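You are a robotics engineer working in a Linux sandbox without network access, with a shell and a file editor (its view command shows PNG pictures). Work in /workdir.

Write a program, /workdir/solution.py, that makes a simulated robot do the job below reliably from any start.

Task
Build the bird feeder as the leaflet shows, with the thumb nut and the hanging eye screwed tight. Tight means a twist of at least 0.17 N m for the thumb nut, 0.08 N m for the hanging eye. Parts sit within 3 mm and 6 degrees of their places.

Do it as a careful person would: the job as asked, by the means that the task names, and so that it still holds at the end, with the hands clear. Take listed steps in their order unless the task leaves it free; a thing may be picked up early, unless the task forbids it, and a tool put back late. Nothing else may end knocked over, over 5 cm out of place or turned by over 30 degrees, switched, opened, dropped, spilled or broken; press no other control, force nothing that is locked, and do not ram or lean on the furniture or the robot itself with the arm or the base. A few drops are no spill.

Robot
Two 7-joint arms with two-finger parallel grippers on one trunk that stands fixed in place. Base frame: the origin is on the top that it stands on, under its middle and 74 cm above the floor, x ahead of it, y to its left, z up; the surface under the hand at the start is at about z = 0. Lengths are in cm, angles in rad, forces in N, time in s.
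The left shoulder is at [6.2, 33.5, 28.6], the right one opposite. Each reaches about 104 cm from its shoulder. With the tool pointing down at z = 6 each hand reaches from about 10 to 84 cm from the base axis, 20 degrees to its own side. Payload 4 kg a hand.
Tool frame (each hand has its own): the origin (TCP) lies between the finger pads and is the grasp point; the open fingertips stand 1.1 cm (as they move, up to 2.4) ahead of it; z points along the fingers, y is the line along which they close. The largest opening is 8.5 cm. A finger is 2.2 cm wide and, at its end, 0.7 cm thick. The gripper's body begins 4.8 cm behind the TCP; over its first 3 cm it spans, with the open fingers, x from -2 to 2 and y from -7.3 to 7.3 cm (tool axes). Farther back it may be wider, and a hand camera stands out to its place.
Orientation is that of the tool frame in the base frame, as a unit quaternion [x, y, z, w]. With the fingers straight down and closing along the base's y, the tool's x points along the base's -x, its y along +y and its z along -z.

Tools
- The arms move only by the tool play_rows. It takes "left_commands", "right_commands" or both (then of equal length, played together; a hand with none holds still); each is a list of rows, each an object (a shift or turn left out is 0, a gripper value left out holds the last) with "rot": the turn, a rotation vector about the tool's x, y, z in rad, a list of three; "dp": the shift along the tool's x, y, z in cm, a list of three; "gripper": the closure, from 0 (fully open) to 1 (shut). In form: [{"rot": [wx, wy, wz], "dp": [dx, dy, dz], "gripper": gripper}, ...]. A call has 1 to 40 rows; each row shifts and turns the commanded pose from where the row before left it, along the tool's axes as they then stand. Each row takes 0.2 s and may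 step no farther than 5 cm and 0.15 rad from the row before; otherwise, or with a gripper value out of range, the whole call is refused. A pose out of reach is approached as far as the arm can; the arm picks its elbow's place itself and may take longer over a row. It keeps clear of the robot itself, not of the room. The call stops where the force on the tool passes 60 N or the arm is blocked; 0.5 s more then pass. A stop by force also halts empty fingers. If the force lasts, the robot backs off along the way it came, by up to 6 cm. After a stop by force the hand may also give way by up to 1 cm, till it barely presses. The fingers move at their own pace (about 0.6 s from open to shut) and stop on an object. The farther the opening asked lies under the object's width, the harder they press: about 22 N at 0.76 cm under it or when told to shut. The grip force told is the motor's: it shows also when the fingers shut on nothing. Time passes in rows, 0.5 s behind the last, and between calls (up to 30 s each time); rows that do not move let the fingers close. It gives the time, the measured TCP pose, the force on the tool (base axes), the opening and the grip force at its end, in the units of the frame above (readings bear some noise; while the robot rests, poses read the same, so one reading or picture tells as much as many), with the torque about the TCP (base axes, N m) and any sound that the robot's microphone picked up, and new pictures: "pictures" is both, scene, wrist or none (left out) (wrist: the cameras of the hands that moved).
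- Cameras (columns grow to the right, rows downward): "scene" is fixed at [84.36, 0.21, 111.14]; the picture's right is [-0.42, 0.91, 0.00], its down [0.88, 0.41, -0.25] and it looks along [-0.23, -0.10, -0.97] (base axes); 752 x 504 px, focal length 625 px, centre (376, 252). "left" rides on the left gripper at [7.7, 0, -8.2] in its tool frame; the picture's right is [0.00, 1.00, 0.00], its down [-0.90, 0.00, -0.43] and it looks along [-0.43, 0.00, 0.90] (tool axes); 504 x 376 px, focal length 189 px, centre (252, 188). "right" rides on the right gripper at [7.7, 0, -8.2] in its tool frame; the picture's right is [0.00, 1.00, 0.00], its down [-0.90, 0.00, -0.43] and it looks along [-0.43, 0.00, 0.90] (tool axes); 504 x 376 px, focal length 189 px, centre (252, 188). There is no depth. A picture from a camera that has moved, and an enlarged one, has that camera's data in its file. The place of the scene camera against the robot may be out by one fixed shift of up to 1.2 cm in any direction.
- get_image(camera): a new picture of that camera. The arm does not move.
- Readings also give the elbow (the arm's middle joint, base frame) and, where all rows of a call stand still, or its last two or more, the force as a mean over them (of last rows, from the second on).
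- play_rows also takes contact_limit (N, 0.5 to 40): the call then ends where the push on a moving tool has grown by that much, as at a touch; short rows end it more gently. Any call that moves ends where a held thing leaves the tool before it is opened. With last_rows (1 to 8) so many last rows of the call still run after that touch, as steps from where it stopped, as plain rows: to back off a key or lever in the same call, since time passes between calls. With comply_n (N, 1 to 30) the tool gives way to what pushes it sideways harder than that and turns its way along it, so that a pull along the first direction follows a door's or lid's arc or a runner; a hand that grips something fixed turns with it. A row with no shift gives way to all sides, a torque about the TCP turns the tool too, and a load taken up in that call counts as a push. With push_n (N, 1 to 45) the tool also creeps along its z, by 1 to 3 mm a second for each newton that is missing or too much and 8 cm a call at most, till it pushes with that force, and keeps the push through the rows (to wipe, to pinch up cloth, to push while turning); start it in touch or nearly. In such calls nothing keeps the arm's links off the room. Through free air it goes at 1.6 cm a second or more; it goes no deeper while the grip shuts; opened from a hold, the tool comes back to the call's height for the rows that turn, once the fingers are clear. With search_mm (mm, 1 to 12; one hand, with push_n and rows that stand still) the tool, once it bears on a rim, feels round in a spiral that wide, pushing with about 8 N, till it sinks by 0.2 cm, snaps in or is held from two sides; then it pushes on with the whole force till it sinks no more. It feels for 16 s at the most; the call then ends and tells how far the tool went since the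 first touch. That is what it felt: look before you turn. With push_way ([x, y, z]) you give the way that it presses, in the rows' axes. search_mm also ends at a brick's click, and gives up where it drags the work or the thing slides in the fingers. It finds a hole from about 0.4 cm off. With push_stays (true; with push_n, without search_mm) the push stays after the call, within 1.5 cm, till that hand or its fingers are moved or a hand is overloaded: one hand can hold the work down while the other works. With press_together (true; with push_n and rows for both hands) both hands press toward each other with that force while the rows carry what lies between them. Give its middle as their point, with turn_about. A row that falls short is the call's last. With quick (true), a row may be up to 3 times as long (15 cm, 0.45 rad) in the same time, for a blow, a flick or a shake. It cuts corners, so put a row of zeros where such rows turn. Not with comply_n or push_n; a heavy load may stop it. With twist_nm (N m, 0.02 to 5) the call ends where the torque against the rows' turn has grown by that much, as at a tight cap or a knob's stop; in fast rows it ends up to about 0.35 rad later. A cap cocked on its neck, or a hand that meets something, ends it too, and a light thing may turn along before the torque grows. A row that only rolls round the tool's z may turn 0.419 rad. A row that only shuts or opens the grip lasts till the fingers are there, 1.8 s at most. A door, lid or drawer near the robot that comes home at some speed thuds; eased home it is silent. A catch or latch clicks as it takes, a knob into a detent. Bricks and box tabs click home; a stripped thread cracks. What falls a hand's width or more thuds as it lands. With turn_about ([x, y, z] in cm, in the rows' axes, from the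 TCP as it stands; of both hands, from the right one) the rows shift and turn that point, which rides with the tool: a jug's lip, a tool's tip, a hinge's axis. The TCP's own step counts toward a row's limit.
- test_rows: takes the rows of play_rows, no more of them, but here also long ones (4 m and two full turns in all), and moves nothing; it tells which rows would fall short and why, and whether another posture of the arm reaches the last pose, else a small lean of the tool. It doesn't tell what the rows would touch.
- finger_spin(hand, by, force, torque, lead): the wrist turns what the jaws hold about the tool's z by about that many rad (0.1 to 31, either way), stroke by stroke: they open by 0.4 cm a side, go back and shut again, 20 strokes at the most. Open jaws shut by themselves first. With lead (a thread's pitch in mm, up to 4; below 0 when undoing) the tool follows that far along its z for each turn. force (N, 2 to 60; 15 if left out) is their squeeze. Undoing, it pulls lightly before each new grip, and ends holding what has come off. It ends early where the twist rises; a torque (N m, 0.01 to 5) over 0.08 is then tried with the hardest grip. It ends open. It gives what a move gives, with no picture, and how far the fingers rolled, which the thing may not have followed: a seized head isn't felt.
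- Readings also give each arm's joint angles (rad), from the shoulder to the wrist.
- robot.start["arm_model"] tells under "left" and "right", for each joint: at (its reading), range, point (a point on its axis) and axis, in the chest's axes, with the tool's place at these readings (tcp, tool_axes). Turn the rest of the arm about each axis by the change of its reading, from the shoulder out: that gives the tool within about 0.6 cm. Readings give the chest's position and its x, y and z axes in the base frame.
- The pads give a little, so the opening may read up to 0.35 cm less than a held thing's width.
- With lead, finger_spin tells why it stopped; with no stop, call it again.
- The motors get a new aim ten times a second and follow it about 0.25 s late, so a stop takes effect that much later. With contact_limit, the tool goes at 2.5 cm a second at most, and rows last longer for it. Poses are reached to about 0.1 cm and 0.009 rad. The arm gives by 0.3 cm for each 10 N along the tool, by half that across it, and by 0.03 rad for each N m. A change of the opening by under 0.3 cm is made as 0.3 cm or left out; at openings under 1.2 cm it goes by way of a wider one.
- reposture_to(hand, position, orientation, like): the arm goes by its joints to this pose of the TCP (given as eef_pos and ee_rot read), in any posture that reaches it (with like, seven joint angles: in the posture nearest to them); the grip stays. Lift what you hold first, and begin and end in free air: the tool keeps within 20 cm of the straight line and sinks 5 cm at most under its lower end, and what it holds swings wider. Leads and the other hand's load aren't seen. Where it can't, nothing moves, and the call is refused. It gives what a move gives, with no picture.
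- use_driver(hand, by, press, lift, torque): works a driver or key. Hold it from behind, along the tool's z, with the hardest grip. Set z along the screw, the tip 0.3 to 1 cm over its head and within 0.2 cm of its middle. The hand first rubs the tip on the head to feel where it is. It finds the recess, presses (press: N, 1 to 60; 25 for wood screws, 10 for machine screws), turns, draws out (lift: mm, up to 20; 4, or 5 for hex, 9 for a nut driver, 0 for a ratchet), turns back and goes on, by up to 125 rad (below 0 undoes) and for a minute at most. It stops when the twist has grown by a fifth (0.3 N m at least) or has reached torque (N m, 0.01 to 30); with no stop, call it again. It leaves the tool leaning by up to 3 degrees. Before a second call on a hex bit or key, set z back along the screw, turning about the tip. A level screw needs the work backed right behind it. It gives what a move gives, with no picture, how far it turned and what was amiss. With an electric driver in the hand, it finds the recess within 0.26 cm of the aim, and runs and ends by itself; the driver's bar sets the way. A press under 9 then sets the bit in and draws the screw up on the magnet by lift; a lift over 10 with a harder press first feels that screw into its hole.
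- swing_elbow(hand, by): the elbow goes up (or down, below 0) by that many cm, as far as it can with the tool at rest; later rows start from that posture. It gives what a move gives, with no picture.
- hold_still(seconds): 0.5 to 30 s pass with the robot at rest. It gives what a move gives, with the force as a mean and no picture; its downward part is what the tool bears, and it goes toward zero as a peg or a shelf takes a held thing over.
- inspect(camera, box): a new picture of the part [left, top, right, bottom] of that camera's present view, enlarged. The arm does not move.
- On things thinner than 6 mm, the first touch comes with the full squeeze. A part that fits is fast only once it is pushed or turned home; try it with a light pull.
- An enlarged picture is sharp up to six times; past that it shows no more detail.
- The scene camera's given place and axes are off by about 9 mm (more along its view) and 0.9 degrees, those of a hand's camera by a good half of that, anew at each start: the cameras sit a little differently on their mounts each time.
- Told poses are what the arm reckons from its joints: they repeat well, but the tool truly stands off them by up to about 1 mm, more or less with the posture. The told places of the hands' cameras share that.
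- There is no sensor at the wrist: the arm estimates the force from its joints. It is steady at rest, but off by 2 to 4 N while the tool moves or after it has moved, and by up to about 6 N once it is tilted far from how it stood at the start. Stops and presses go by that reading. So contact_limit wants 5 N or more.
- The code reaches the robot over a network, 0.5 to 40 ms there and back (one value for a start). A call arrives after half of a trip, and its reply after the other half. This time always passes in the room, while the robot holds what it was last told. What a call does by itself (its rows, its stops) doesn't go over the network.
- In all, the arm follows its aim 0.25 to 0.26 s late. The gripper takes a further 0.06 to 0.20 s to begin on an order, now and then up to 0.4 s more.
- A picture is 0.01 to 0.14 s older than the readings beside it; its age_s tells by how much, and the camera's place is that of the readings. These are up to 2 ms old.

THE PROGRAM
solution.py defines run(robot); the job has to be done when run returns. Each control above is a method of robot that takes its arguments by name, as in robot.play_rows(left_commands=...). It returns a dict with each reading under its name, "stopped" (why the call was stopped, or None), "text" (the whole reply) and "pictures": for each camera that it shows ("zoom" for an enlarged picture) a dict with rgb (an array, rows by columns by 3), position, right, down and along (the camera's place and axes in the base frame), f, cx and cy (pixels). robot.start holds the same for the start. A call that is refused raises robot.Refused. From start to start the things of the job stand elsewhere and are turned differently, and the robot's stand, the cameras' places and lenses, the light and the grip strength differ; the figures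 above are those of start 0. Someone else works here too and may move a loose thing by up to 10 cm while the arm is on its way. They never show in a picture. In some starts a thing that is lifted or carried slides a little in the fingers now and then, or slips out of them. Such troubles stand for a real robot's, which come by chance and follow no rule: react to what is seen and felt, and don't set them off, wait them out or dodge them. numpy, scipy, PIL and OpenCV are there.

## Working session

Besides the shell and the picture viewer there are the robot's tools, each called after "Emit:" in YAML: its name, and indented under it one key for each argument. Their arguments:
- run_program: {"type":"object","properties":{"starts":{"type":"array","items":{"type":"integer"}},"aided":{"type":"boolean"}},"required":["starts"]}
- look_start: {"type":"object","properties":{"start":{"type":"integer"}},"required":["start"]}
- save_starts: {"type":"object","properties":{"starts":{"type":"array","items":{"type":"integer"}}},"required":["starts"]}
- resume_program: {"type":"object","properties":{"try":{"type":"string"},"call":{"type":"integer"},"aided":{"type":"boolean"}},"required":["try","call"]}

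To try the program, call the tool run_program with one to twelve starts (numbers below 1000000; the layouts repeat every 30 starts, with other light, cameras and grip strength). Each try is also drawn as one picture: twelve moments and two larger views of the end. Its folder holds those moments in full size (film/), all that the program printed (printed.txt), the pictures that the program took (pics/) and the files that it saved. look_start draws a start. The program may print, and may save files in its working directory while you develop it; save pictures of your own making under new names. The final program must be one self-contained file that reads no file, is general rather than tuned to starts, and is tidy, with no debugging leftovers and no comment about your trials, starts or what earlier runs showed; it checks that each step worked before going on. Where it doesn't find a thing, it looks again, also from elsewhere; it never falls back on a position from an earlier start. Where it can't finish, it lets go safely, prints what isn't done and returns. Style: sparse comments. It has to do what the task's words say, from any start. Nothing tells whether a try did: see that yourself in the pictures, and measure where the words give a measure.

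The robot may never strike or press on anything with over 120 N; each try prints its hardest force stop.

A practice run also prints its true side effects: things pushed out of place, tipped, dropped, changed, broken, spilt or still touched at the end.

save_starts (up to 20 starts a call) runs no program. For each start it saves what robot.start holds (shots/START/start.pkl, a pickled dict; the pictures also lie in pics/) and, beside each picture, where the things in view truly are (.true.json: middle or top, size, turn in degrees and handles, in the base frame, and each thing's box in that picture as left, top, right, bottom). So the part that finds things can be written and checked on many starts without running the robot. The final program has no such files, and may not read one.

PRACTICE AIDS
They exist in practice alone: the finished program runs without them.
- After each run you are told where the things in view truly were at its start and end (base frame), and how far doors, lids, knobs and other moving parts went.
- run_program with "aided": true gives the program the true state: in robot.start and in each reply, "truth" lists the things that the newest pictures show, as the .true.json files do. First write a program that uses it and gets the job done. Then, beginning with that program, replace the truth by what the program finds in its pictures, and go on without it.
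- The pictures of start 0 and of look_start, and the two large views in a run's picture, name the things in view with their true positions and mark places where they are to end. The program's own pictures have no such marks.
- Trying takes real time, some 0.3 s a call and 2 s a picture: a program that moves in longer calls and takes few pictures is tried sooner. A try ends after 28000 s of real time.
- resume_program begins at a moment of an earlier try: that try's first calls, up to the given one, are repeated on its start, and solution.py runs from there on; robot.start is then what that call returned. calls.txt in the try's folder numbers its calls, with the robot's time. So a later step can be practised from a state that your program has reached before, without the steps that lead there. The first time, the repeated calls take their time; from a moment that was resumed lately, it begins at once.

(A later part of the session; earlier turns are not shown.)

```bash
cd /workdir; cat dev/e_move.py; cat dev/x1.py dev/x2.py dev/t_res.py dev/t_all.py dev/mk.sh
```

```text
# ---------------------------------------------------------------- moving

OPEN = 8.5
HIGH = 40.0
ROW_STEP, ROW_SWING = 4.5, 0.14
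LEVERS = vec(80, 80, 60, 60, 30, 35, 12)


class Blocked(Failed):
    """The arm did not get where it was sent."""


@dataclass
class Leg:
    """A straight piece of a way: where it ends, the opening, the room to keep and what may be touched."""
    pose: Pose
    gap: float = OPEN
    room: float = 1.5
    load: np.ndarray = None
    spare: tuple = ()
    table: float = 0.4


class Arm:
    def __init__(self, rig, name):
        self.rig, self.name = rig, name
        self.chain = Chain(rig.state["arm_model"][name], np.array(rig.state["chest position"]))
        self.side = 1 if name == "left" else -1
        self.aim = self.pose
        self.held, self.hold, self.grip, self.setbacks = None, None, None, 0
        self.camera = HandCamera(self)

    @property
    def other(self):
        return self.rig.arms["right" if self.name == "left" else "left"]

    def reading(self, key):
        return self.rig.state[f"{self.name}_{key}"]

    @property
    def pose(self):
        return Pose(self.reading("eef_pos"), Rotation.from_quat(self.reading("ee_rot")).as_matrix())

    @property
    def q(self):
        return np.array([self.reading("joint angles")])

    @property
    def gap(self):
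        return self.reading("finger_gap")

    @property
    def load(self):
        return None if self.held is None else self.hold @ SKINS[self.held.kind]

    def leg(self, pose, room):
        return Leg(pose, self.gap, room, self.load)

    def balls(self, q):
        """Centres and radii of balls that cover the links, from the elbow to the wrist first."""
        points, _, tcp, R = self.chain.forward(q)
        shoulder, elbow, wrist, flange = (points[:, j] for j in (1, 3, 5, 6))
        centres = [elbow + t * (wrist - elbow) for t in np.linspace(0, 1, 7)] + [(wrist + flange) / 2]
        centres += [shoulder + t * (elbow - shoulder) for t in np.linspace(0.3, 0.85, 5)]
        centres += [flange, tcp - 7 * R[:, :, 2], tcp]
        return np.stack(centres, 1), vec(8, 6, 5, 5, 5, 7, 8, 6, 6, 6, 6, 6, 7, 9.5, 10, 5)

    def obstacles(self, whole):
        """Balls to keep out of: round the column and the shoulder, or round the whole arm."""
        balls = [(vec(*self.chain.shoulder[:2], z), 5.7) for z in np.arange(0, 24, 2.5)]
        balls += [(self.chain.shoulder, 10.0), (self.chain.shoulder + 6 * UP, 9.0)]
        if whole:
            centres, radii = self.balls(self.q)
            balls += zip(centres[0], radii + 2)
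        return balls

    def screen(self, whole):
        """Balls behind which the arm hides things."""
        return [(centre, 0.7 * radius + 1.2) for centre, radius in self.obstacles(whole)]

    def tool_clear(self, poses, leg):
        """Whether the hand and its load keep their room at these poses."""
        skin = hand_skin(math.ceil(min(leg.gap, OPEN) * 10 - 0.3) / 10)
        hand = np.vstack([pose @ skin for pose in poses])
        if hand[:, 2].min() < leg.table:
            return False
        points = hand if leg.load is None else np.vstack([hand] + [pose @ leg.load for pose in poses])
        low, high = points.min(0), points.max(0)
        for thing in self.rig.things:
            room = leg.room + self.rig.caution * thing.doubt
            if thing is self.held or thing in leg.spare:
                continue
            if norm(thing.centre - np.clip(thing.centre, low, high)) < BOUNDS[thing.kind][1] + room:
                if thing.distance(points, room + 0.01).min() < room:
                    return False
        for centre, room in self.other.obstacles(not self.rig.planning) + self.obstacles(False):
            if norm(centre - np.clip(centre, low, high)) < room and np.linalg.norm(points - centre, axis=1).min() < room:
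                return False
        return True

    def links_clear(self, track):
        """For each track of joint angles, whether the links stay clear."""
        centres, radii = self.balls(track.reshape(-1, 7))
        centres, radii = centres[:, :13], radii[:13]
        points, room = centres.reshape(-1, 3), np.tile(radii, len(centres))
        good = points[:, 2] > room + (2.5 if self.rig.planning else 1.5)
        for thing in self.rig.things:
            good &= thing.distance(points, 14) > room + self.rig.caution * (0.3 + self.rig.planning + thing.doubt)
        others, sizes = map(np.array, zip(*self.other.obstacles(not self.rig.planning)))
        good &= (np.linalg.norm(points[:, None] - others, axis=2) - sizes).min(1) > room
        return good.reshape(len(track), -1).all(1) & (centres[:, 0, 2] > 28 + 3 * self.rig.planning).reshape(len(track), -1).all(1)

    def way_clear(self, start, legs):
        for leg in legs:
            if not self.tool_clear(start.steps_to(leg.pose, max(1.0, 1.5 * leg.room), 0.15), leg):
                return False
            start = leg.pose
        return True

    def can_follow(self, q, start, legs):
        """The postures among q from which the arm can go the way, and the joints on it."""
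        poses = []
        for leg in legs:
            poses += start.steps_to(leg.pose, ROW_STEP, ROW_SWING)
            start = leg.pose
        track, good = self.chain.follow(q, poses)
        if good.any():
            good[good] = self.links_clear(track[good])
        return good, track

    def postures_for(self, legs):
        """The postures at the first leg's end from which the other legs can be gone, each with a cost."""
        q, swivels = self.chain.postures(legs[0].pose)
        if not len(q):
            return q, swivels
        good, track = self.can_follow(q, legs[0].pose, legs)
        return q[good], (np.abs(swivels) + self.strain(track))[good]

    def strain(self, track):
        """How near tracks come to a joint's end or to a stretched or twisted wrist."""
        tight = np.maximum(0, 0.35 - np.abs(track[:, :, 5]).min(1)) + np.maximum(0, 0.35 - self.chain.room(track).min(1))
        return 4 * tight + 1.5 * np.maximum(0, np.abs(track[:, :, 4]).max(1) - 1.8)

    def overhead(self, pose, height):
        """A pose at that height above the given one, drawn in to what the arm reaches."""
        p = vec(*pose.p[:2], max(height, pose.p[2]))
        line = p - self.chain.wrist * pose.R[:, 2] - self.chain.shoulder
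        if p[2] - pose.p[2] > 0.1:
            span = norm(line[:2])
            wanted = np.clip(span, 0.9 * max(line[2], 30) - 4, math.sqrt(max(68 ** 2 - line[2] ** 2, 1)))
            p[:2] += line[:2] / span * (wanted - span)
        return Pose(p, pose.R)

    def arc(self, a, b, roll):
        """Poses from a to b round the shoulder, with that roll about the vertical."""
        u, v = a.p - self.chain.shoulder, b.p - self.chain.shoulder
        sweep, rest = wrap(bearing(v) - bearing(u)), rotvec_of(a.R.T @ rot_z(-roll) @ b.R)
        for t in np.linspace(0, 1, 2 + int(max(abs(sweep) / 0.35, abs(roll) / 1.5)))[1:]:
            out = ((1 - t) * norm(u[:2]) + t * norm(v[:2])) * heading(bearing(u) + t * sweep)
            yield Pose(self.chain.shoulder + out + ((1 - t) * u[2] + t * v[2]) * UP, rot_z(t * roll) @ a.R @ turn(t * rest))

    def crossings(self, start, goal, height):
        """Ways that go up to a height, across with any roll, and down."""
        a, b = self.overhead(start, height), self.overhead(goal, height)
        for roll in sorted(wrap(b.yaw - a.yaw) + vec(0, -2 * PI, 2 * PI), key=abs):
            if abs(roll) < 7.5:
                yield [self.leg(a, 0.5)] + [self.leg(pose, 2.5) for pose in self.arc(a, b, roll)] + [self.leg(goal, 0.5)]

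    def lift(self, pose, q):
        """For each posture, the highest pose over the given one that it reaches with ease, and the joints there."""
        poses, raised = [pose] * len(q), q.copy()
        for height in (h for h in (16, 22, 31, HIGH) if h > pose.p[2]):
            for top in (pose.shifted((height - pose.p[2]) * UP), self.overhead(pose, height)):
                good, track = self.can_follow(q, pose, [self.leg(top, 0.3)])
                good &= self.chain.room(track[:, -1]) > 0.25
                if good.any() and self.way_clear(pose, [self.leg(top, 0.3)]):
                    poses, raised[good] = [top if g else old for g, old in zip(good, poses)], track[good, -1]
        return poses, raised

    def route(self, goals):
        """Joint angles that lead, on straight lines, to one of the given postures; grown from both ends."""
        ends = self.chain.forward(np.vstack([self.q, goals]))[2]

        def free(a, b):
            line = np.linspace(a, b, 2 + int(np.abs(b - a) @ LEVERS / 3))
            for track in np.array_split(line, 1 + len(line) // 8):
                _, _, tcp, R = self.chain.forward(track)
                room = min(3.0, 0.2 + 0.2 * np.linalg.norm(tcp[:, None] - ends, axis=2).min())
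                leg = Leg(None, self.gap, room, self.load, table=room)
                if not self.links_clear(track[None])[0] or not self.tool_clear(list(map(Pose, tcp, R)), leg):
                    return False
            return True

        def grow(tree, towards, most):
            way = min(tree, key=lambda way: np.abs(way[-1] - towards) @ LEVERS)
            q = way[-1] + (towards - way[-1]) * min(1, most / max(np.abs(towards - way[-1]) @ LEVERS, 1e-6))
            if free(way[-1], q):
                tree.append(way + [q])
                return tree[-1]
            return None

        way = next(([self.q[0], q] for q in goals if free(self.q[0], q)), None)
        trees, span = ([[self.q[0]]], [[q] for q in goals]), np.vstack([self.q, goals])
        low, high = np.maximum(span.min(0) - 0.9, self.chain.low + 0.25), np.minimum(span.max(0) + 0.9, self.chain.high - 0.25)
        for k in range(0 if way else 600):
            one = grow(trees[k % 2], self.rig.random.uniform(low, high), self.rig.random.uniform(10, 80))
            other = one and grow(trees[1 - k % 2], one[-1], math.inf)
            if other:
                way = (one + other[-2::-1])[::-1 if k % 2 else 1]
                break
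        while way and len(way) > 1:
            way = way[next((k for k in range(len(way) - 1, 1, -1) if free(way[0], way[k])), 1):]
            yield way[0]

    def hop(self, q):
        """Goes by the joints in short hops, so that the robot keeps to the straight line between them."""
        line = list(np.linspace(self.q[0], q, 2 + int(np.max(np.abs(q - self.q[0]) * np.minimum(LEVERS, 50)) / 25))[1:])
        while line:
            p, R = (value[0] for value in self.chain.forward(line[0][None])[2:])
            try:
                self.command("reposture_to", hand=self.name, position=p.tolist(),
                             orientation=Rotation.from_matrix(R).as_quat().tolist(), like=line[0].tolist())
            except Blocked:
                if np.abs(line[0] - self.q[0]).max() < 0.15:
                    return False
                line.insert(0, (self.q[0] + line[0]) / 2)
                continue
            self.aim = self.pose
            LOG('hop', round(np.abs(self.q[0] - line[0]).max(), 2), round(norm(self.pose.p - p), 2), self.rig.state['time'])
            if np.abs(self.q[0] - line.pop(0)).max() > 0.3:
                return False
        return True

    def try_way(self, way, legs, strain=math.inf):
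        """Goes a way if it is free and ends in a posture from which the legs can be gone."""
        good, track = self.can_follow(self.q, self.pose, way)
        if good[0]:
            good, track = self.can_follow(track[:, -1], legs[0].pose, legs)
        if not good[0] or self.strain(track)[0] > strain or not self.way_clear(self.pose, way):
            return False
        return self.accepts(way + legs[1:]) and self.go([leg.pose for leg in way])

    def back_off(self):
        """Rises till the hand and its load are free of everything."""
        for _ in range(12):
            if self.pose.p[2] > HIGH or self.tool_clear([self.pose], replace(self.leg(None, 0.4), table=1.0)):
                break
            self.go([self.pose.shifted(2.5 * UP)], step=1.0, contact_limit=12)

    def travel(self, legs):
        """Goes to the first leg's end, in a posture from which the other legs can be gone."""
        self.back_off()
        start, goal = self.pose, legs[0].pose
        postures, costs = self.postures_for(legs)
        if not len(postures):
            raise Blocked("no posture reaches the place")
        if norm(goal.p - start.p) < 15 and self.try_way([self.leg(goal, min(legs[0].room, 0.8))], legs):
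            return
        for height in sorted({max(h, min(start.p[2], goal.p[2])) for h in (13, 22, 31, HIGH)}):
            if any(self.try_way(way, legs, costs.min() + 0.6) for way in self.crossings(start, goal, height)):
                return
        (raised,), _ = self.lift(start, self.q)
        if self.accepts([Leg(raised)]):
            self.go([raised], strict=False)
        tops, postures = self.lift(goal, postures)
        for _ in range(3):
            order = np.argsort(costs + np.abs(postures - self.q) @ LEVERS / 300)[:3]
            if all(self.hop(q) for q in self.route(postures[order])) and min(map(self.pose.apart, tops)) < 3:
                if self.try_way([self.leg(goal, 0.3)], legs):
                    return
                costs[np.abs(postures - self.q).sum(1).argmin()] += 10
        raise Blocked("no free way to the place")

    def rows(self, poses, step=ROW_STEP, swing=ROW_SWING):
        """Rows go on from the commanded pose, which is kept in aim."""
        if self.aim.apart(self.pose, 25) > 0.6:
            self.aim = self.pose
        rows, last = [], self.aim
        for goal in poses:
            if rows and last.apart(goal) < 1e-3:
                continue
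            for pose in last.steps_to(goal, step, swing):
                rows.append({"dp": last.local(pose.p).tolist(), "rot": rotvec_of(last.R.T @ pose.R).tolist()})
                last = pose
        return rows

    def accepts(self, legs):
        """Whether the robot itself sees no trouble on a way."""
        rows = self.rows([leg.pose for leg in legs], 30, 0.6)
        try:
            return "fall short" not in self.rig.robot.test_rows(**{f"{self.name}_commands": rows})["text"]
        except self.rig.robot.Refused:
            return True

    def command(self, control, **arguments):
        reply = self.rig.call(control, **arguments)
        if self.held and (self.gap < min(0.25, self.grip.width - 0.4) or "left the tool" in (reply["stopped"] or "")):
            self.drop()
        return reply

    def play(self, rows, **options):
        for k in range(0, len(rows), 40):
            reply = self.command("play_rows", **{f"{self.name}_commands": rows[k:k + 40]}, **options)
            if reply["stopped"]:
                break
        return reply

    def drop(self):
        thing, self.held = self.held, None
        thing.pose, self.aim = self.pose @ self.hold, self.pose
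        self.rig.forget(thing)
        raise Failed(f"the {thing.kind} slipped out of the fingers")

    def go(self, poses, step=ROW_STEP, swing=ROW_SWING, strict=True, rest=0, **options):
        rows, start, goal = self.rows(poses, step, swing), self.aim, poses[-1]
        stopped = self.play(rows + [{}] * rest, **options)["stopped"]
        self.aim = self.pose if stopped else goal
        if stopped and "row's line" in stopped and len(poses) == 1:
            self.aim = min(start.steps_to(goal, 0.02, 0.002), key=self.pose.apart)
        if strict and (stopped or self.pose.apart(goal) > 1.0):
            raise Blocked(f"the {self.name} arm fell short by {self.pose.apart(goal):.1f} cm ({stopped})")
        return not stopped

    def go_exactly(self, goal):
        """In free air, to within the arm's finest step."""
        for _ in range(3):
            self.go([goal], rest=2)
            off, turned = self.pose.p - goal.p, rotvec_of(self.pose.R @ goal.R.T)
            if np.abs(off).max() < 0.075 and norm(turned) < 0.009:
                break
            self.aim = Pose(goal.p + off * (np.abs(off) > 0.05), self.pose.R if norm(turned) >= 0.009 else goal.R)

    def set_gap(self, gap):
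        return self.play([{"gripper": float(np.clip(1 - gap / 8.53, 0, 1))}])

    def park(self):
        """Takes the arm off to its side; tells whether it moved."""
        places = [(angle, vec(*self.chain.shoulder[:2], HIGH + 2) + 36 * heading(self.side * angle)) for angle in (1.1, 0.8, 1.4, 0.5)]
        if any(norm(self.pose.p - place) < 3 for _, place in places):
            return False
        for (angle, place), more in itertools.product(places, (0, 0.8, -0.8)):
            yaw = self.pose.yaw + self.side * angle - bearing(self.pose.p - self.chain.shoulder)
            with contextlib.suppress(Blocked):
                self.travel([self.leg(Pose(place, tool_axes(yaw + more)), 2.5)])
                break
        return True


class Rig:
    """The robot and what is known of the table."""

    def __init__(self, robot):
        self.robot, self.state = robot, dict(robot.start)
        self.things = [Thing("trunk", Pose())]
        self.ground, self.riders, self.barred, self.lost, self.hidden = [], [], [], {}, set()
        self.planning, self.caution, self.active, self.random = False, 1.0, None, np.random.default_rng(0)
        self.arms = {name: Arm(self, name) for name in HANDS}
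        self.scene = SceneCamera(self)

    def call(self, control, **arguments):
        try:
            reply = getattr(self.robot, control)(**arguments)
        except self.robot.Refused as refusal:
            raise Blocked(f"{control} was refused ({refusal})") from refusal
        self.state.update(reply)
        return reply

    @contextlib.contextmanager
    def supposing(self, thing=None, pose=None):
        """Plans as if the idle arm were parked, and a thing stood at a pose."""
        planning, real = self.planning, thing and (thing.pose, thing.doubt)
        self.planning = True
        if thing:
            thing.pose, thing.doubt = pose, 0.0
        try:
            yield
        finally:
            self.planning = planning
            if thing:
                thing.pose, thing.doubt = real

    def of_kind(self, kind):
        return [thing for thing in self.things if thing.kind == kind]

    def workers(self):
        return [arm for arm in self.arms.values() if arm.camera.calibrated]

    def loose(self):
        held = [arm.held for arm in self.arms.values()]
        return [thing for thing in self.things if thing.kind in TINT_OF and not thing.fitted and thing not in held]

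    def missing(self):
        kinds = [thing.kind for thing in self.things + self.riders]
        return [kind for kind, count in COUNTS.items() if kinds.count(kind) < count]

    def floors(self, thing):
        """The heights of what a thing there may rest on."""
        near = thing.kind not in FIXTURES and any(h.distance(thing.centre[None], 7)[0] < 6 for h in self.of_kind("holder"))
        return (0.0,) + LEDGES * near

    def plausible(self, thing):
        """Whether a thing rests on something and runs into nothing."""
        points, others = thing.pose @ SKINS[thing.kind], [other for other in self.things if other is not thing]
        if any(other.distance(points, 0.1).min() < -0.35 - other.doubt or norm(other.centre - thing.centre) < 1 for other in others):
            return False
        lowest = min(points[:, 2].min(), thing.pose.p[2])
        feet = points[points[:, 2] < points[:, 2].min() + 0.3]
        return abs(lowest) < 0.45 or (lowest > 0 and any(np.median(other.distance(feet, 1)) < 0.35 for other in others))

    def add(self, thing):
        self.things.append(thing)
        if thing.kind != "leaflet":
            self.ground.append(thing.centre[:2])
        if thing.kind == "base" and "base" in self.lost:
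            old, self.things = self.lost["base"], self.things + self.riders
            pose = Pose(thing.pose.p, rot_z(old.yaw + wrap(thing.pose.yaw - old.yaw, PI / 2)))
            thing.pose, self.riders = old, []
            self.move(thing, pose, thing.doubt)

    def move(self, thing, pose, doubt=0.0):
        """What is fitted goes with the base."""
        for rider in self.things if thing.kind == "base" else ():
            if rider.fitted:
                rider.pose = pose @ thing.pose.inverse() @ rider.pose
        thing.pose, thing.doubt = pose, doubt

    def forget(self, thing):
        self.lost[thing.kind] = thing.pose
        if thing.kind == "base":
            self.riders = [other for other in self.things if other.fitted]
        self.things = [other for other in self.things if other is not thing and other not in self.riders]

    @property
    def base(self):
        return self.of_kind("base")[0]


import pickle, time, json
NAMES={'feeder base':'base','perch':'perch','seed cone':'cone','port ring':'ring','seed tube':'tube','feeder roof':'roof','thumb nut':'nut','hanging eye':'eye','leaflet':'leaflet','perch holder':'holder'}
def from_truth(T):
    out=[]
    for t in T:
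        k=NAMES[t['name']]; R=rot_z(t['yaw']*DEG)
        if t['tilt']: R=R@rot_x(t['tilt']*DEG)
        out.append(Thing(k,Pose(np.array(t['centre'])-R@vec(0,0,t['size'][2]/2),R)))
        if not t['tilt']: out[-1].pose.p[2]=t['foot_top_z'][0]
    return out
def overlay(view,things,others=(),gamma=.7,col=(0,0,255)):
    im=(255*(view.rgb[:,:,::-1]/255.)**gamma).astype(np.uint8).copy()
    for t in things:
        P,W,O=seen_edges(view,t,[o for o in others if o is not t],500)
        for u,o in zip(view.project(t.pose@P),O):
            x,y=np.rint(u).astype(int); im[y,x]=col if o else (255,0,255)
    return im
def fingers(gap):
    p,r=hand_solids(gap); return p+r[:7]
def load_view(fn,which='zoom',err=None):
    d=pickle.load(open(fn,'rb')); return View(d[which],err,table_colour(View(d['full'])),(Pose(*d['pose']),fingers(d['gap'])))
def truth_of(s):
    import sys; sys.path.insert(0,'/workdir/dev'); import ext
    return from_truth(ext.things(s%30))
def show(p): return f"{np.round(p.p,3)} yaw {p.yaw/DEG:.2f} tilt {np.round(p.R[:2,2]/DEG,2)}"
import base64, os
import inspect as _insp
np.set_printoptions(legacy='1.25',suppress=True)
def forces(a): return f"F{np.round(a.reading('force'),1)} M{np.round(a.reading('moment'),2)}"
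LOGFILE=[None]; VIEWS=[0]; CALLS=[0]
def LOG(*a): print('  ',*a,f'#{VIEWS[0]}',file=LOGFILE[0],flush=True)
def record_views(cls):
    old=cls.view
    def view(s,*a,**k):
        v=old(s,*a,**k); rig=s.rig; VIEWS[0]+=1; st=_insp.stack(0); arm=getattr(s,'arm',None)
        pickle.dump(dict(jpg=cv2.imencode('.jpg',v.rgb,[1,97,cv2.IMWRITE_JPEG_SAMPLING_FACTOR,cv2.IMWRITE_JPEG_SAMPLING_FACTOR_444])[1],told=(v.told.p,v.told.R),f=v.f,mid=v.middle,err=(s.error.p,s.error.R),white=s.white,tool=arm and (arm.pose.p,arm.pose.R),gap=arm and arm.gap,balls=v.balls,
          things=[(t.kind,t.pose.p,t.pose.R,t.doubt,t.fitted) for t in rig.things],held=rig.things.index(arm.held) if arm and arm.held else None,by=[f.function for f in st[1:5]],time=rig.state['time'],arm=s.name,truth=rig.state.get('truth')),open(f'v_{VIEWS[0]:03d}.pkl','wb'))
        return v
    cls.view=view
def recorded(fn):
    d=pickle.load(open(fn,'rb')); p,R=d['told']
    v=View(dict(rgb=cv2.imdecode(d['jpg'],1),position=p,right=R[:,0],down=R[:,1],along=R[:,2],f=d['f'],cx=d['mid'][0]+.5,cy=d['mid'][1]+.5),Pose(*d['err']),d['white'],d['tool'] and (Pose(*d['tool']),fingers(d['gap'])),d.get('balls',()))
    v.things=[Thing(k,Pose(p,R),do,f) for k,p,R,do,f in d['things']]; v.held=None if d['held'] is None else v.things[d['held']]; v.by=d['by']; v.tool=d['tool'] and Pose(*d['tool']); v.time=d['time']; v.gap=d['gap']; v.name=d['arm']; v.truth=d.get('truth')
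    return v
def save_state(rig,name,extra=None):
    cam=lambda c:dict(err=(c.error.p,c.error.R),cal=c.calibrated,white=c.white)
    d=dict(things=[(t.kind,t.pose.p,t.pose.R,t.doubt,t.fitted) for t in rig.things],
      arms={n:dict(cam(a.camera),held=rig.things.index(a.held) if a.held else None,hold=(a.hold.p,a.hold.R) if a.held else None,aim=(a.aim.p,a.aim.R),grip=(a.grip.tool.p,a.grip.tool.R,a.grip.width,a.grip.cost,a.grip.final) if a.held else None) for n,a in rig.arms.items()},
      scene=cam(rig.scene),start=rig.first,ground=rig.ground,active=rig.active and rig.active.name,extra=extra,lost={k:(p.p,p.R) for k,p in rig.lost.items()},state={k:v for k,v in rig.state.items() if k!='pictures'})
    pickle.dump(d,open(f'state_{name}.pkl','wb'))
def load_state(rig,d):
    rig.things=[Thing(k,Pose(p,R),do,f) for k,p,R,do,f in d['things']]
    def cam(c,e): c.error=Pose(*e['err']); c.calibrated=e['cal']; c.white=e['white']; c.wide.frame=c.wide.told@c.error
    cam(rig.scene,d['scene'])
    for n,a in rig.arms.items():
        e=d['arms'][n]; cam(a.camera,e); a.aim=Pose(*e['aim'])
        if e['held'] is not None: a.held=rig.things[e['held']]; a.hold=Pose(*e['hold']); g=e['grip']; a.grip=Grip(Pose(*g[:2]),*g[2:])
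    rig.ground=d['ground']; rig.active=rig.arms.get(d['active']); rig.lost={k:Pose(*p) for k,p in d['lost'].items()}
class Wrap:
    def __init__(s,robot,start): s.r=robot; s.start=start
    def __getattr__(s,k):
        f=getattr(s.r,k)
        if k=='Refused': return f
        def g(**a):
            try: r=f(**a)
            except s.r.Refused as e: LOG('REFUSED',k,str(e)[:200],np.round(a.get('like',0),2)); raise
            CALLS[0]+=1
            if k=='test_rows' and 'fall short' in r['text']: LOG('TEST',r['text'][:400])
            if k=='reposture_to': pass
            if r.get('stopped') and 'changed by as much as was asked' not in r['stopped']: LOG('stopped:',r['stopped'][:200])
            for line in r['text'].splitlines():
                if 'sound' in line.lower() or 'heard' in line.lower(): LOG(line[:150])
            return r
        return g
def dev_run(robot,state=None,stop=None):
    global Rig, advance, print, STEPS
    import builtins, traceback
    LOGFILE[0]=open('log.txt','w'); record_views(HandCamera); record_views(SceneCamera)
    def print(*a,file=None,**k):
        builtins.print(*a,file=LOGFILE[0],flush=True)
        if file is None: builtins.print(*a,f'#{VIEWS[0]}')
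    d=state and pickle.load(open(state,'rb')); RealRig,real_advance=Rig,advance
    if d: STEPS=[[STEPS[d['extra'][0]][k] for k in d['extra'][1]]]+STEPS[d['extra'][0]+1:]; skipped=d['extra'][0]
    def Rig(w):
        rig=RealRig(w); rig.first=dict(w.start)
        if d: rig.state.update(robot.start); rig.state.update(robot.hold_still(seconds=.5)); load_state(rig,d)
        return rig
    def advance(rig,seats):
        n=[k for k,s in enumerate(ALL_STEPS) if seats[0] in s][0]
        save_state(rig,f'{CALLS[0]:03d}',(n,[ALL_STEPS[n].index(s) for s in seats])); LOG('-- call',CALLS[0],'t',rig.state['time'])
        if stop is not None: stop(rig,n)
        real_advance(rig,seats)
    try: main_run(Wrap(robot,d['start'] if d else robot.start))
    except SystemExit: pass
    except Exception: print(traceback.format_exc()[-1500:])
ALL_STEPS=list(STEPS); main_run=run
def run(robot):
    n0=[0]
    def stop(rig,n):
        n0[0]+=1
        if n0[0]>1: raise SystemExit
    dev_run(robot,'/workdir/runs/026_start0/state_116.pkl',stop)
def run(robot): dev_run(robot)
#!/bin/bash
cd /workdir; cat dev/[a-r]_*.py > lib.py; cat lib.py "$@" > solution.py; cat dev/x1.py dev/x2.py >> lib.py; python3 -c "import solution"
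```

```bash
cd /workdir; cp -r dev dev_ctx6; sed -n 262,282p dev/g_look.py; cat tmp/loc.py tmp/st.py tmp/o.py tmp/all.sh tmp/plan.py; ls runs | tail -20
```

```text
def standing(thing, pose):
    """A fitted pose made plain: level at the thing's height if it stands, in its rest if it lies on the table."""
    if thing.level:
        return Pose(vec(*pose.p[:2], thing.pose.p[2]), rot_z(0 if thing.kind in ROUND else pose.yaw - thing.pose.yaw) @ thing.pose.R)
    if pose.tilt < 0.3:
        return pose
    roll = bearing(pose.R.T @ np.cross(UP, pose.R[:, 2]))
    pose = pose @ Pose(R=rot_z(roll if thing.kind in ROUND else PI * round(roll / PI)))
    centre = pose @ BOUNDS[thing.kind][0]
    lying = (resting(thing.kind, tilt, pose.yaw).shifted(centre * vec(1, 1, 0)) for tilt in RESTS[thing.kind])
    return next((rest for rest in lying if rest.apart(pose, 2) < 0.35), pose)


def port_turn(view, ring):
    """The turn of a ring that puts its brass ports where the picture shows them."""
    angles = np.arange(0, 360, 2) * DEG
    rim = np.arange(12) * PI / 6
    around = angles[:, None] + 0.5 / 2.95 * np.cos(rim)
    points = ring.pose @ np.stack([2.97 * np.cos(around), 2.97 * np.sin(around), 1.6 + 0.5 * np.sin(rim) + 0 * around], -1)
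import sys; sys.path.insert(0,'/workdir/tmp')
from rp import *
from sheet import *
V=[recorded(f'/workdir/runs/032_start10/v_{k:03d}.pkl') for k in (69,110)]
known=[t for t in V[0].things]
t0=time.process_time(); f=locate(V,'perch',vec(44.5,-17,3),2.5,known); print(f.support,time.process_time()-t0)
T=Thing('perch',f.pose); sheet([overlay(v,[T],known) for v in V],cols=2,w=504)
for k in (70,84,108):
    v=recorded(f'/workdir/runs/032_start10/v_{k:03d}.pkl'); print(k,v.name,[(p.round(1),round(r,1)) for p,r in blobs(v,'perch',alike(V[0].things,'perch'))])
import sys,glob; sys.path[:0]=['/workdir','/workdir/dev']
from fake import *
import lib
lib.LOGFILE[0]=sys.stdout
def rig_from(run,call):
    d=pickle.load(open(glob.glob('/workdir/runs/'+run.replace('_','_start'))[0]+f'/state_{call:03d}.pkl','rb'))
    F=Fake(0); F.start=st=d['start']; F.ch={h:Chain(st['arm_model'][h],np.array(st['chest position'])) for h in HANDS}
    rig=Rig(F); rig.state.update(d['state']); load_state(rig,d)
    for h,a in rig.arms.items(): F.aim[h]=a.aim; F.q[h]=F.ch[h].settle(a.q,a.aim)[0]; F.gap[h]=a.gap
    return rig,F,[STEPS[d['extra'][0]][k] for k in d['extra'][1]]
import sys,glob; sys.path[:0]=['/workdir','/workdir/dev']
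from lib import *
from sheet import *
cols=int(sys.argv[1]); w=int(sys.argv[2]); ims=[]; names=[]
for k in sys.argv[3:]:
    if '_' in k: run=sorted(glob.glob('/workdir/runs/'+k.replace('_','_start')))[0]; continue
    v=recorded(f'{run}/v_{int(k.strip("+")):03d}.pkl'); T=[t for t in v.things if t.kind not in('trunk',) and v.shows(t.centre,-150)]
    ims.append(overlay(v,T if k.endswith('+') else [],T,.75)); names.append(k+' '+v.name[0]+' '+[b for b in v.by if b not in('close_up','fit_standing')][0]+f' {v.time:.0f}')
sheet(ims,cols=cols,w=w,names=names)
#!/bin/bash
cd /workdir; export OMP_NUM_THREADS=1
timeout 3000 python3 $1 $(seq 0 2 29) > tmp/p0.txt 2>&1 &
timeout 3000 python3 $1 $(seq 1 2 29) > tmp/p1.txt 2>&1; wait; cat tmp/p0.txt tmp/p1.txt | sort -s -n -k1,1 | cut -c1-${2:-220}
import sys; sys.path[:0]=['/workdir','/workdir/dev']
from fake import *
import lib
class Stop(Exception): pass
def do(v,s):
    a=v.arm
    if rig.active is not a: a.other.park()
    rig.active=a; r=F.rep
    try: a.travel(v.legs); a.set_gap(v.legs[0].gap); a.go([l.pose for l in v.legs[1:]])
    except Blocked as e: rig.barred.append((a,v.tool)); out.append(s+f'[{e} {v.thing.kind} {v.legs[0].pose.p.round()}]'); return None
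    return s+'*'*(F.rep>r)
def job():
  for seats in STEPS:
    k=seats[0].kind; seats=list(seats); s=k[:2]+':'; it=0
    while seats:
        it+=1
        if it>16: raise Stop(s+'LOOP')
        a=next((a for a in rig.arms.values() if a.held),None); P=Planner(rig,seats)
        if not a:
            try: v=P.choose([t for t in rig.of_kind(k) if not t.fitted])
            except Failed as e:
                th=([t for t in rig.of_kind(k) if not t.fitted]+[Thing(k,Pose())])[0]; out.append(s+'FAIL'+str(th.centre.round())); th.fitted=True; th.pose=rig.base.pose@seats.pop().pose; continue
            a=v.arm; r=do(v,s+a.name[0]+'!'*v.aside+'?'*(rig.caution<1))
            if not r: continue
            s=r; a.held,a.hold,a.grip=v.thing,v.grip.tool.inverse(),v.grip; a.set_gap(v.grip.width); a.go([v.legs[0].pose],strict=False); aside=v.aside
            continue
        t=a.held; w=None
        for ample in () if aside else (rig.supposing,contextlib.nullcontext):
            with ample(): w=w or (a.grip.final and visit_to_seat(a,t,a.hold,a.grip.width,seats)) or P.relay(a,t,a.hold,a.grip)
        if not w:
            s+='a'; w=next(filter(None,(best_visit(visits_to_lay(a,t,a.hold,a.grip.width,places_at(t.kind,a.grip,p)),2) for p in good_spots(rig,t,a,[a],12))),None)
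            if not w: raise Stop(s+'NOROOM')
        r=do(w,s+('>' if w.seat else '^' if w.place.tilt<.1 else '/' if w.place.tilt<.7 else '_'))
        if not r: continue
        s=r; a.held=None; a.set_gap(w.legs[-1].gap); t.pose=settled(t.kind,w.place)
        if not w.seat and rest_of(t)==len(RESTS[t.kind]): t.pose=resting(t.kind,RESTS[t.kind][1],w.place.yaw).shifted(t.centre*vec(1,1,0))
        if not w.seat: t.pose=standing(t,t.pose)
        if w.seat:
            k in SCREWED and a.go([a.pose@Pose((0,0,-6))]); t.fitted=True; seats.remove(w.seat); out.append(s); s=k[:2]+':'; it=0
        else: a.go([w.legs[0].pose],strict=False)
for n in map(int,sys.argv[1:]):
    F=Fake(n); rig=Rig(F); rig.things+=truth_of(n); t0=time.time(); out=[]; lib.LOGFILE[0]=open("/dev/null","w"); [setattr(a.camera,"calibrated",True) for a in rig.arms.values()]; rig.ground=[t.centre[:2] for t in rig.things[1:] if t.kind!='leaflet']
    R=np.random.default_rng(n+int(os.environ.get('DROP',0)))
    for t in rig.loose() if os.environ.get('DROP') else ():
        if t.kind not in FIXTURES+('roof',) and R.random()<.7:
            old=t.pose
            for _ in range(9):
                t.pose=resting(t.kind,R.choice(RESTS[t.kind][1:]),R.uniform(0,7)).shifted((old@BOUNDS[t.kind][0]+R.normal(0,3,3))*vec(1,1,0))
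                if rig.plausible(t): break
            else: t.pose=old
    try: job()
    except (Stop,Failed) as e: out.append(str(e))
    print(n,' '.join(out),'sim',round(F.t),'cpu',round(time.time()-t0),flush=True)
025_start29
025_start9
026_start0
026_start2
026_start3
026_start4
027_start0
028_start0
029_start0
030_start0
031_start0
031_start10
031_start2
031_start4
031_start5
031_start8
032_start0
032_start10
032_start2
032_start5
```

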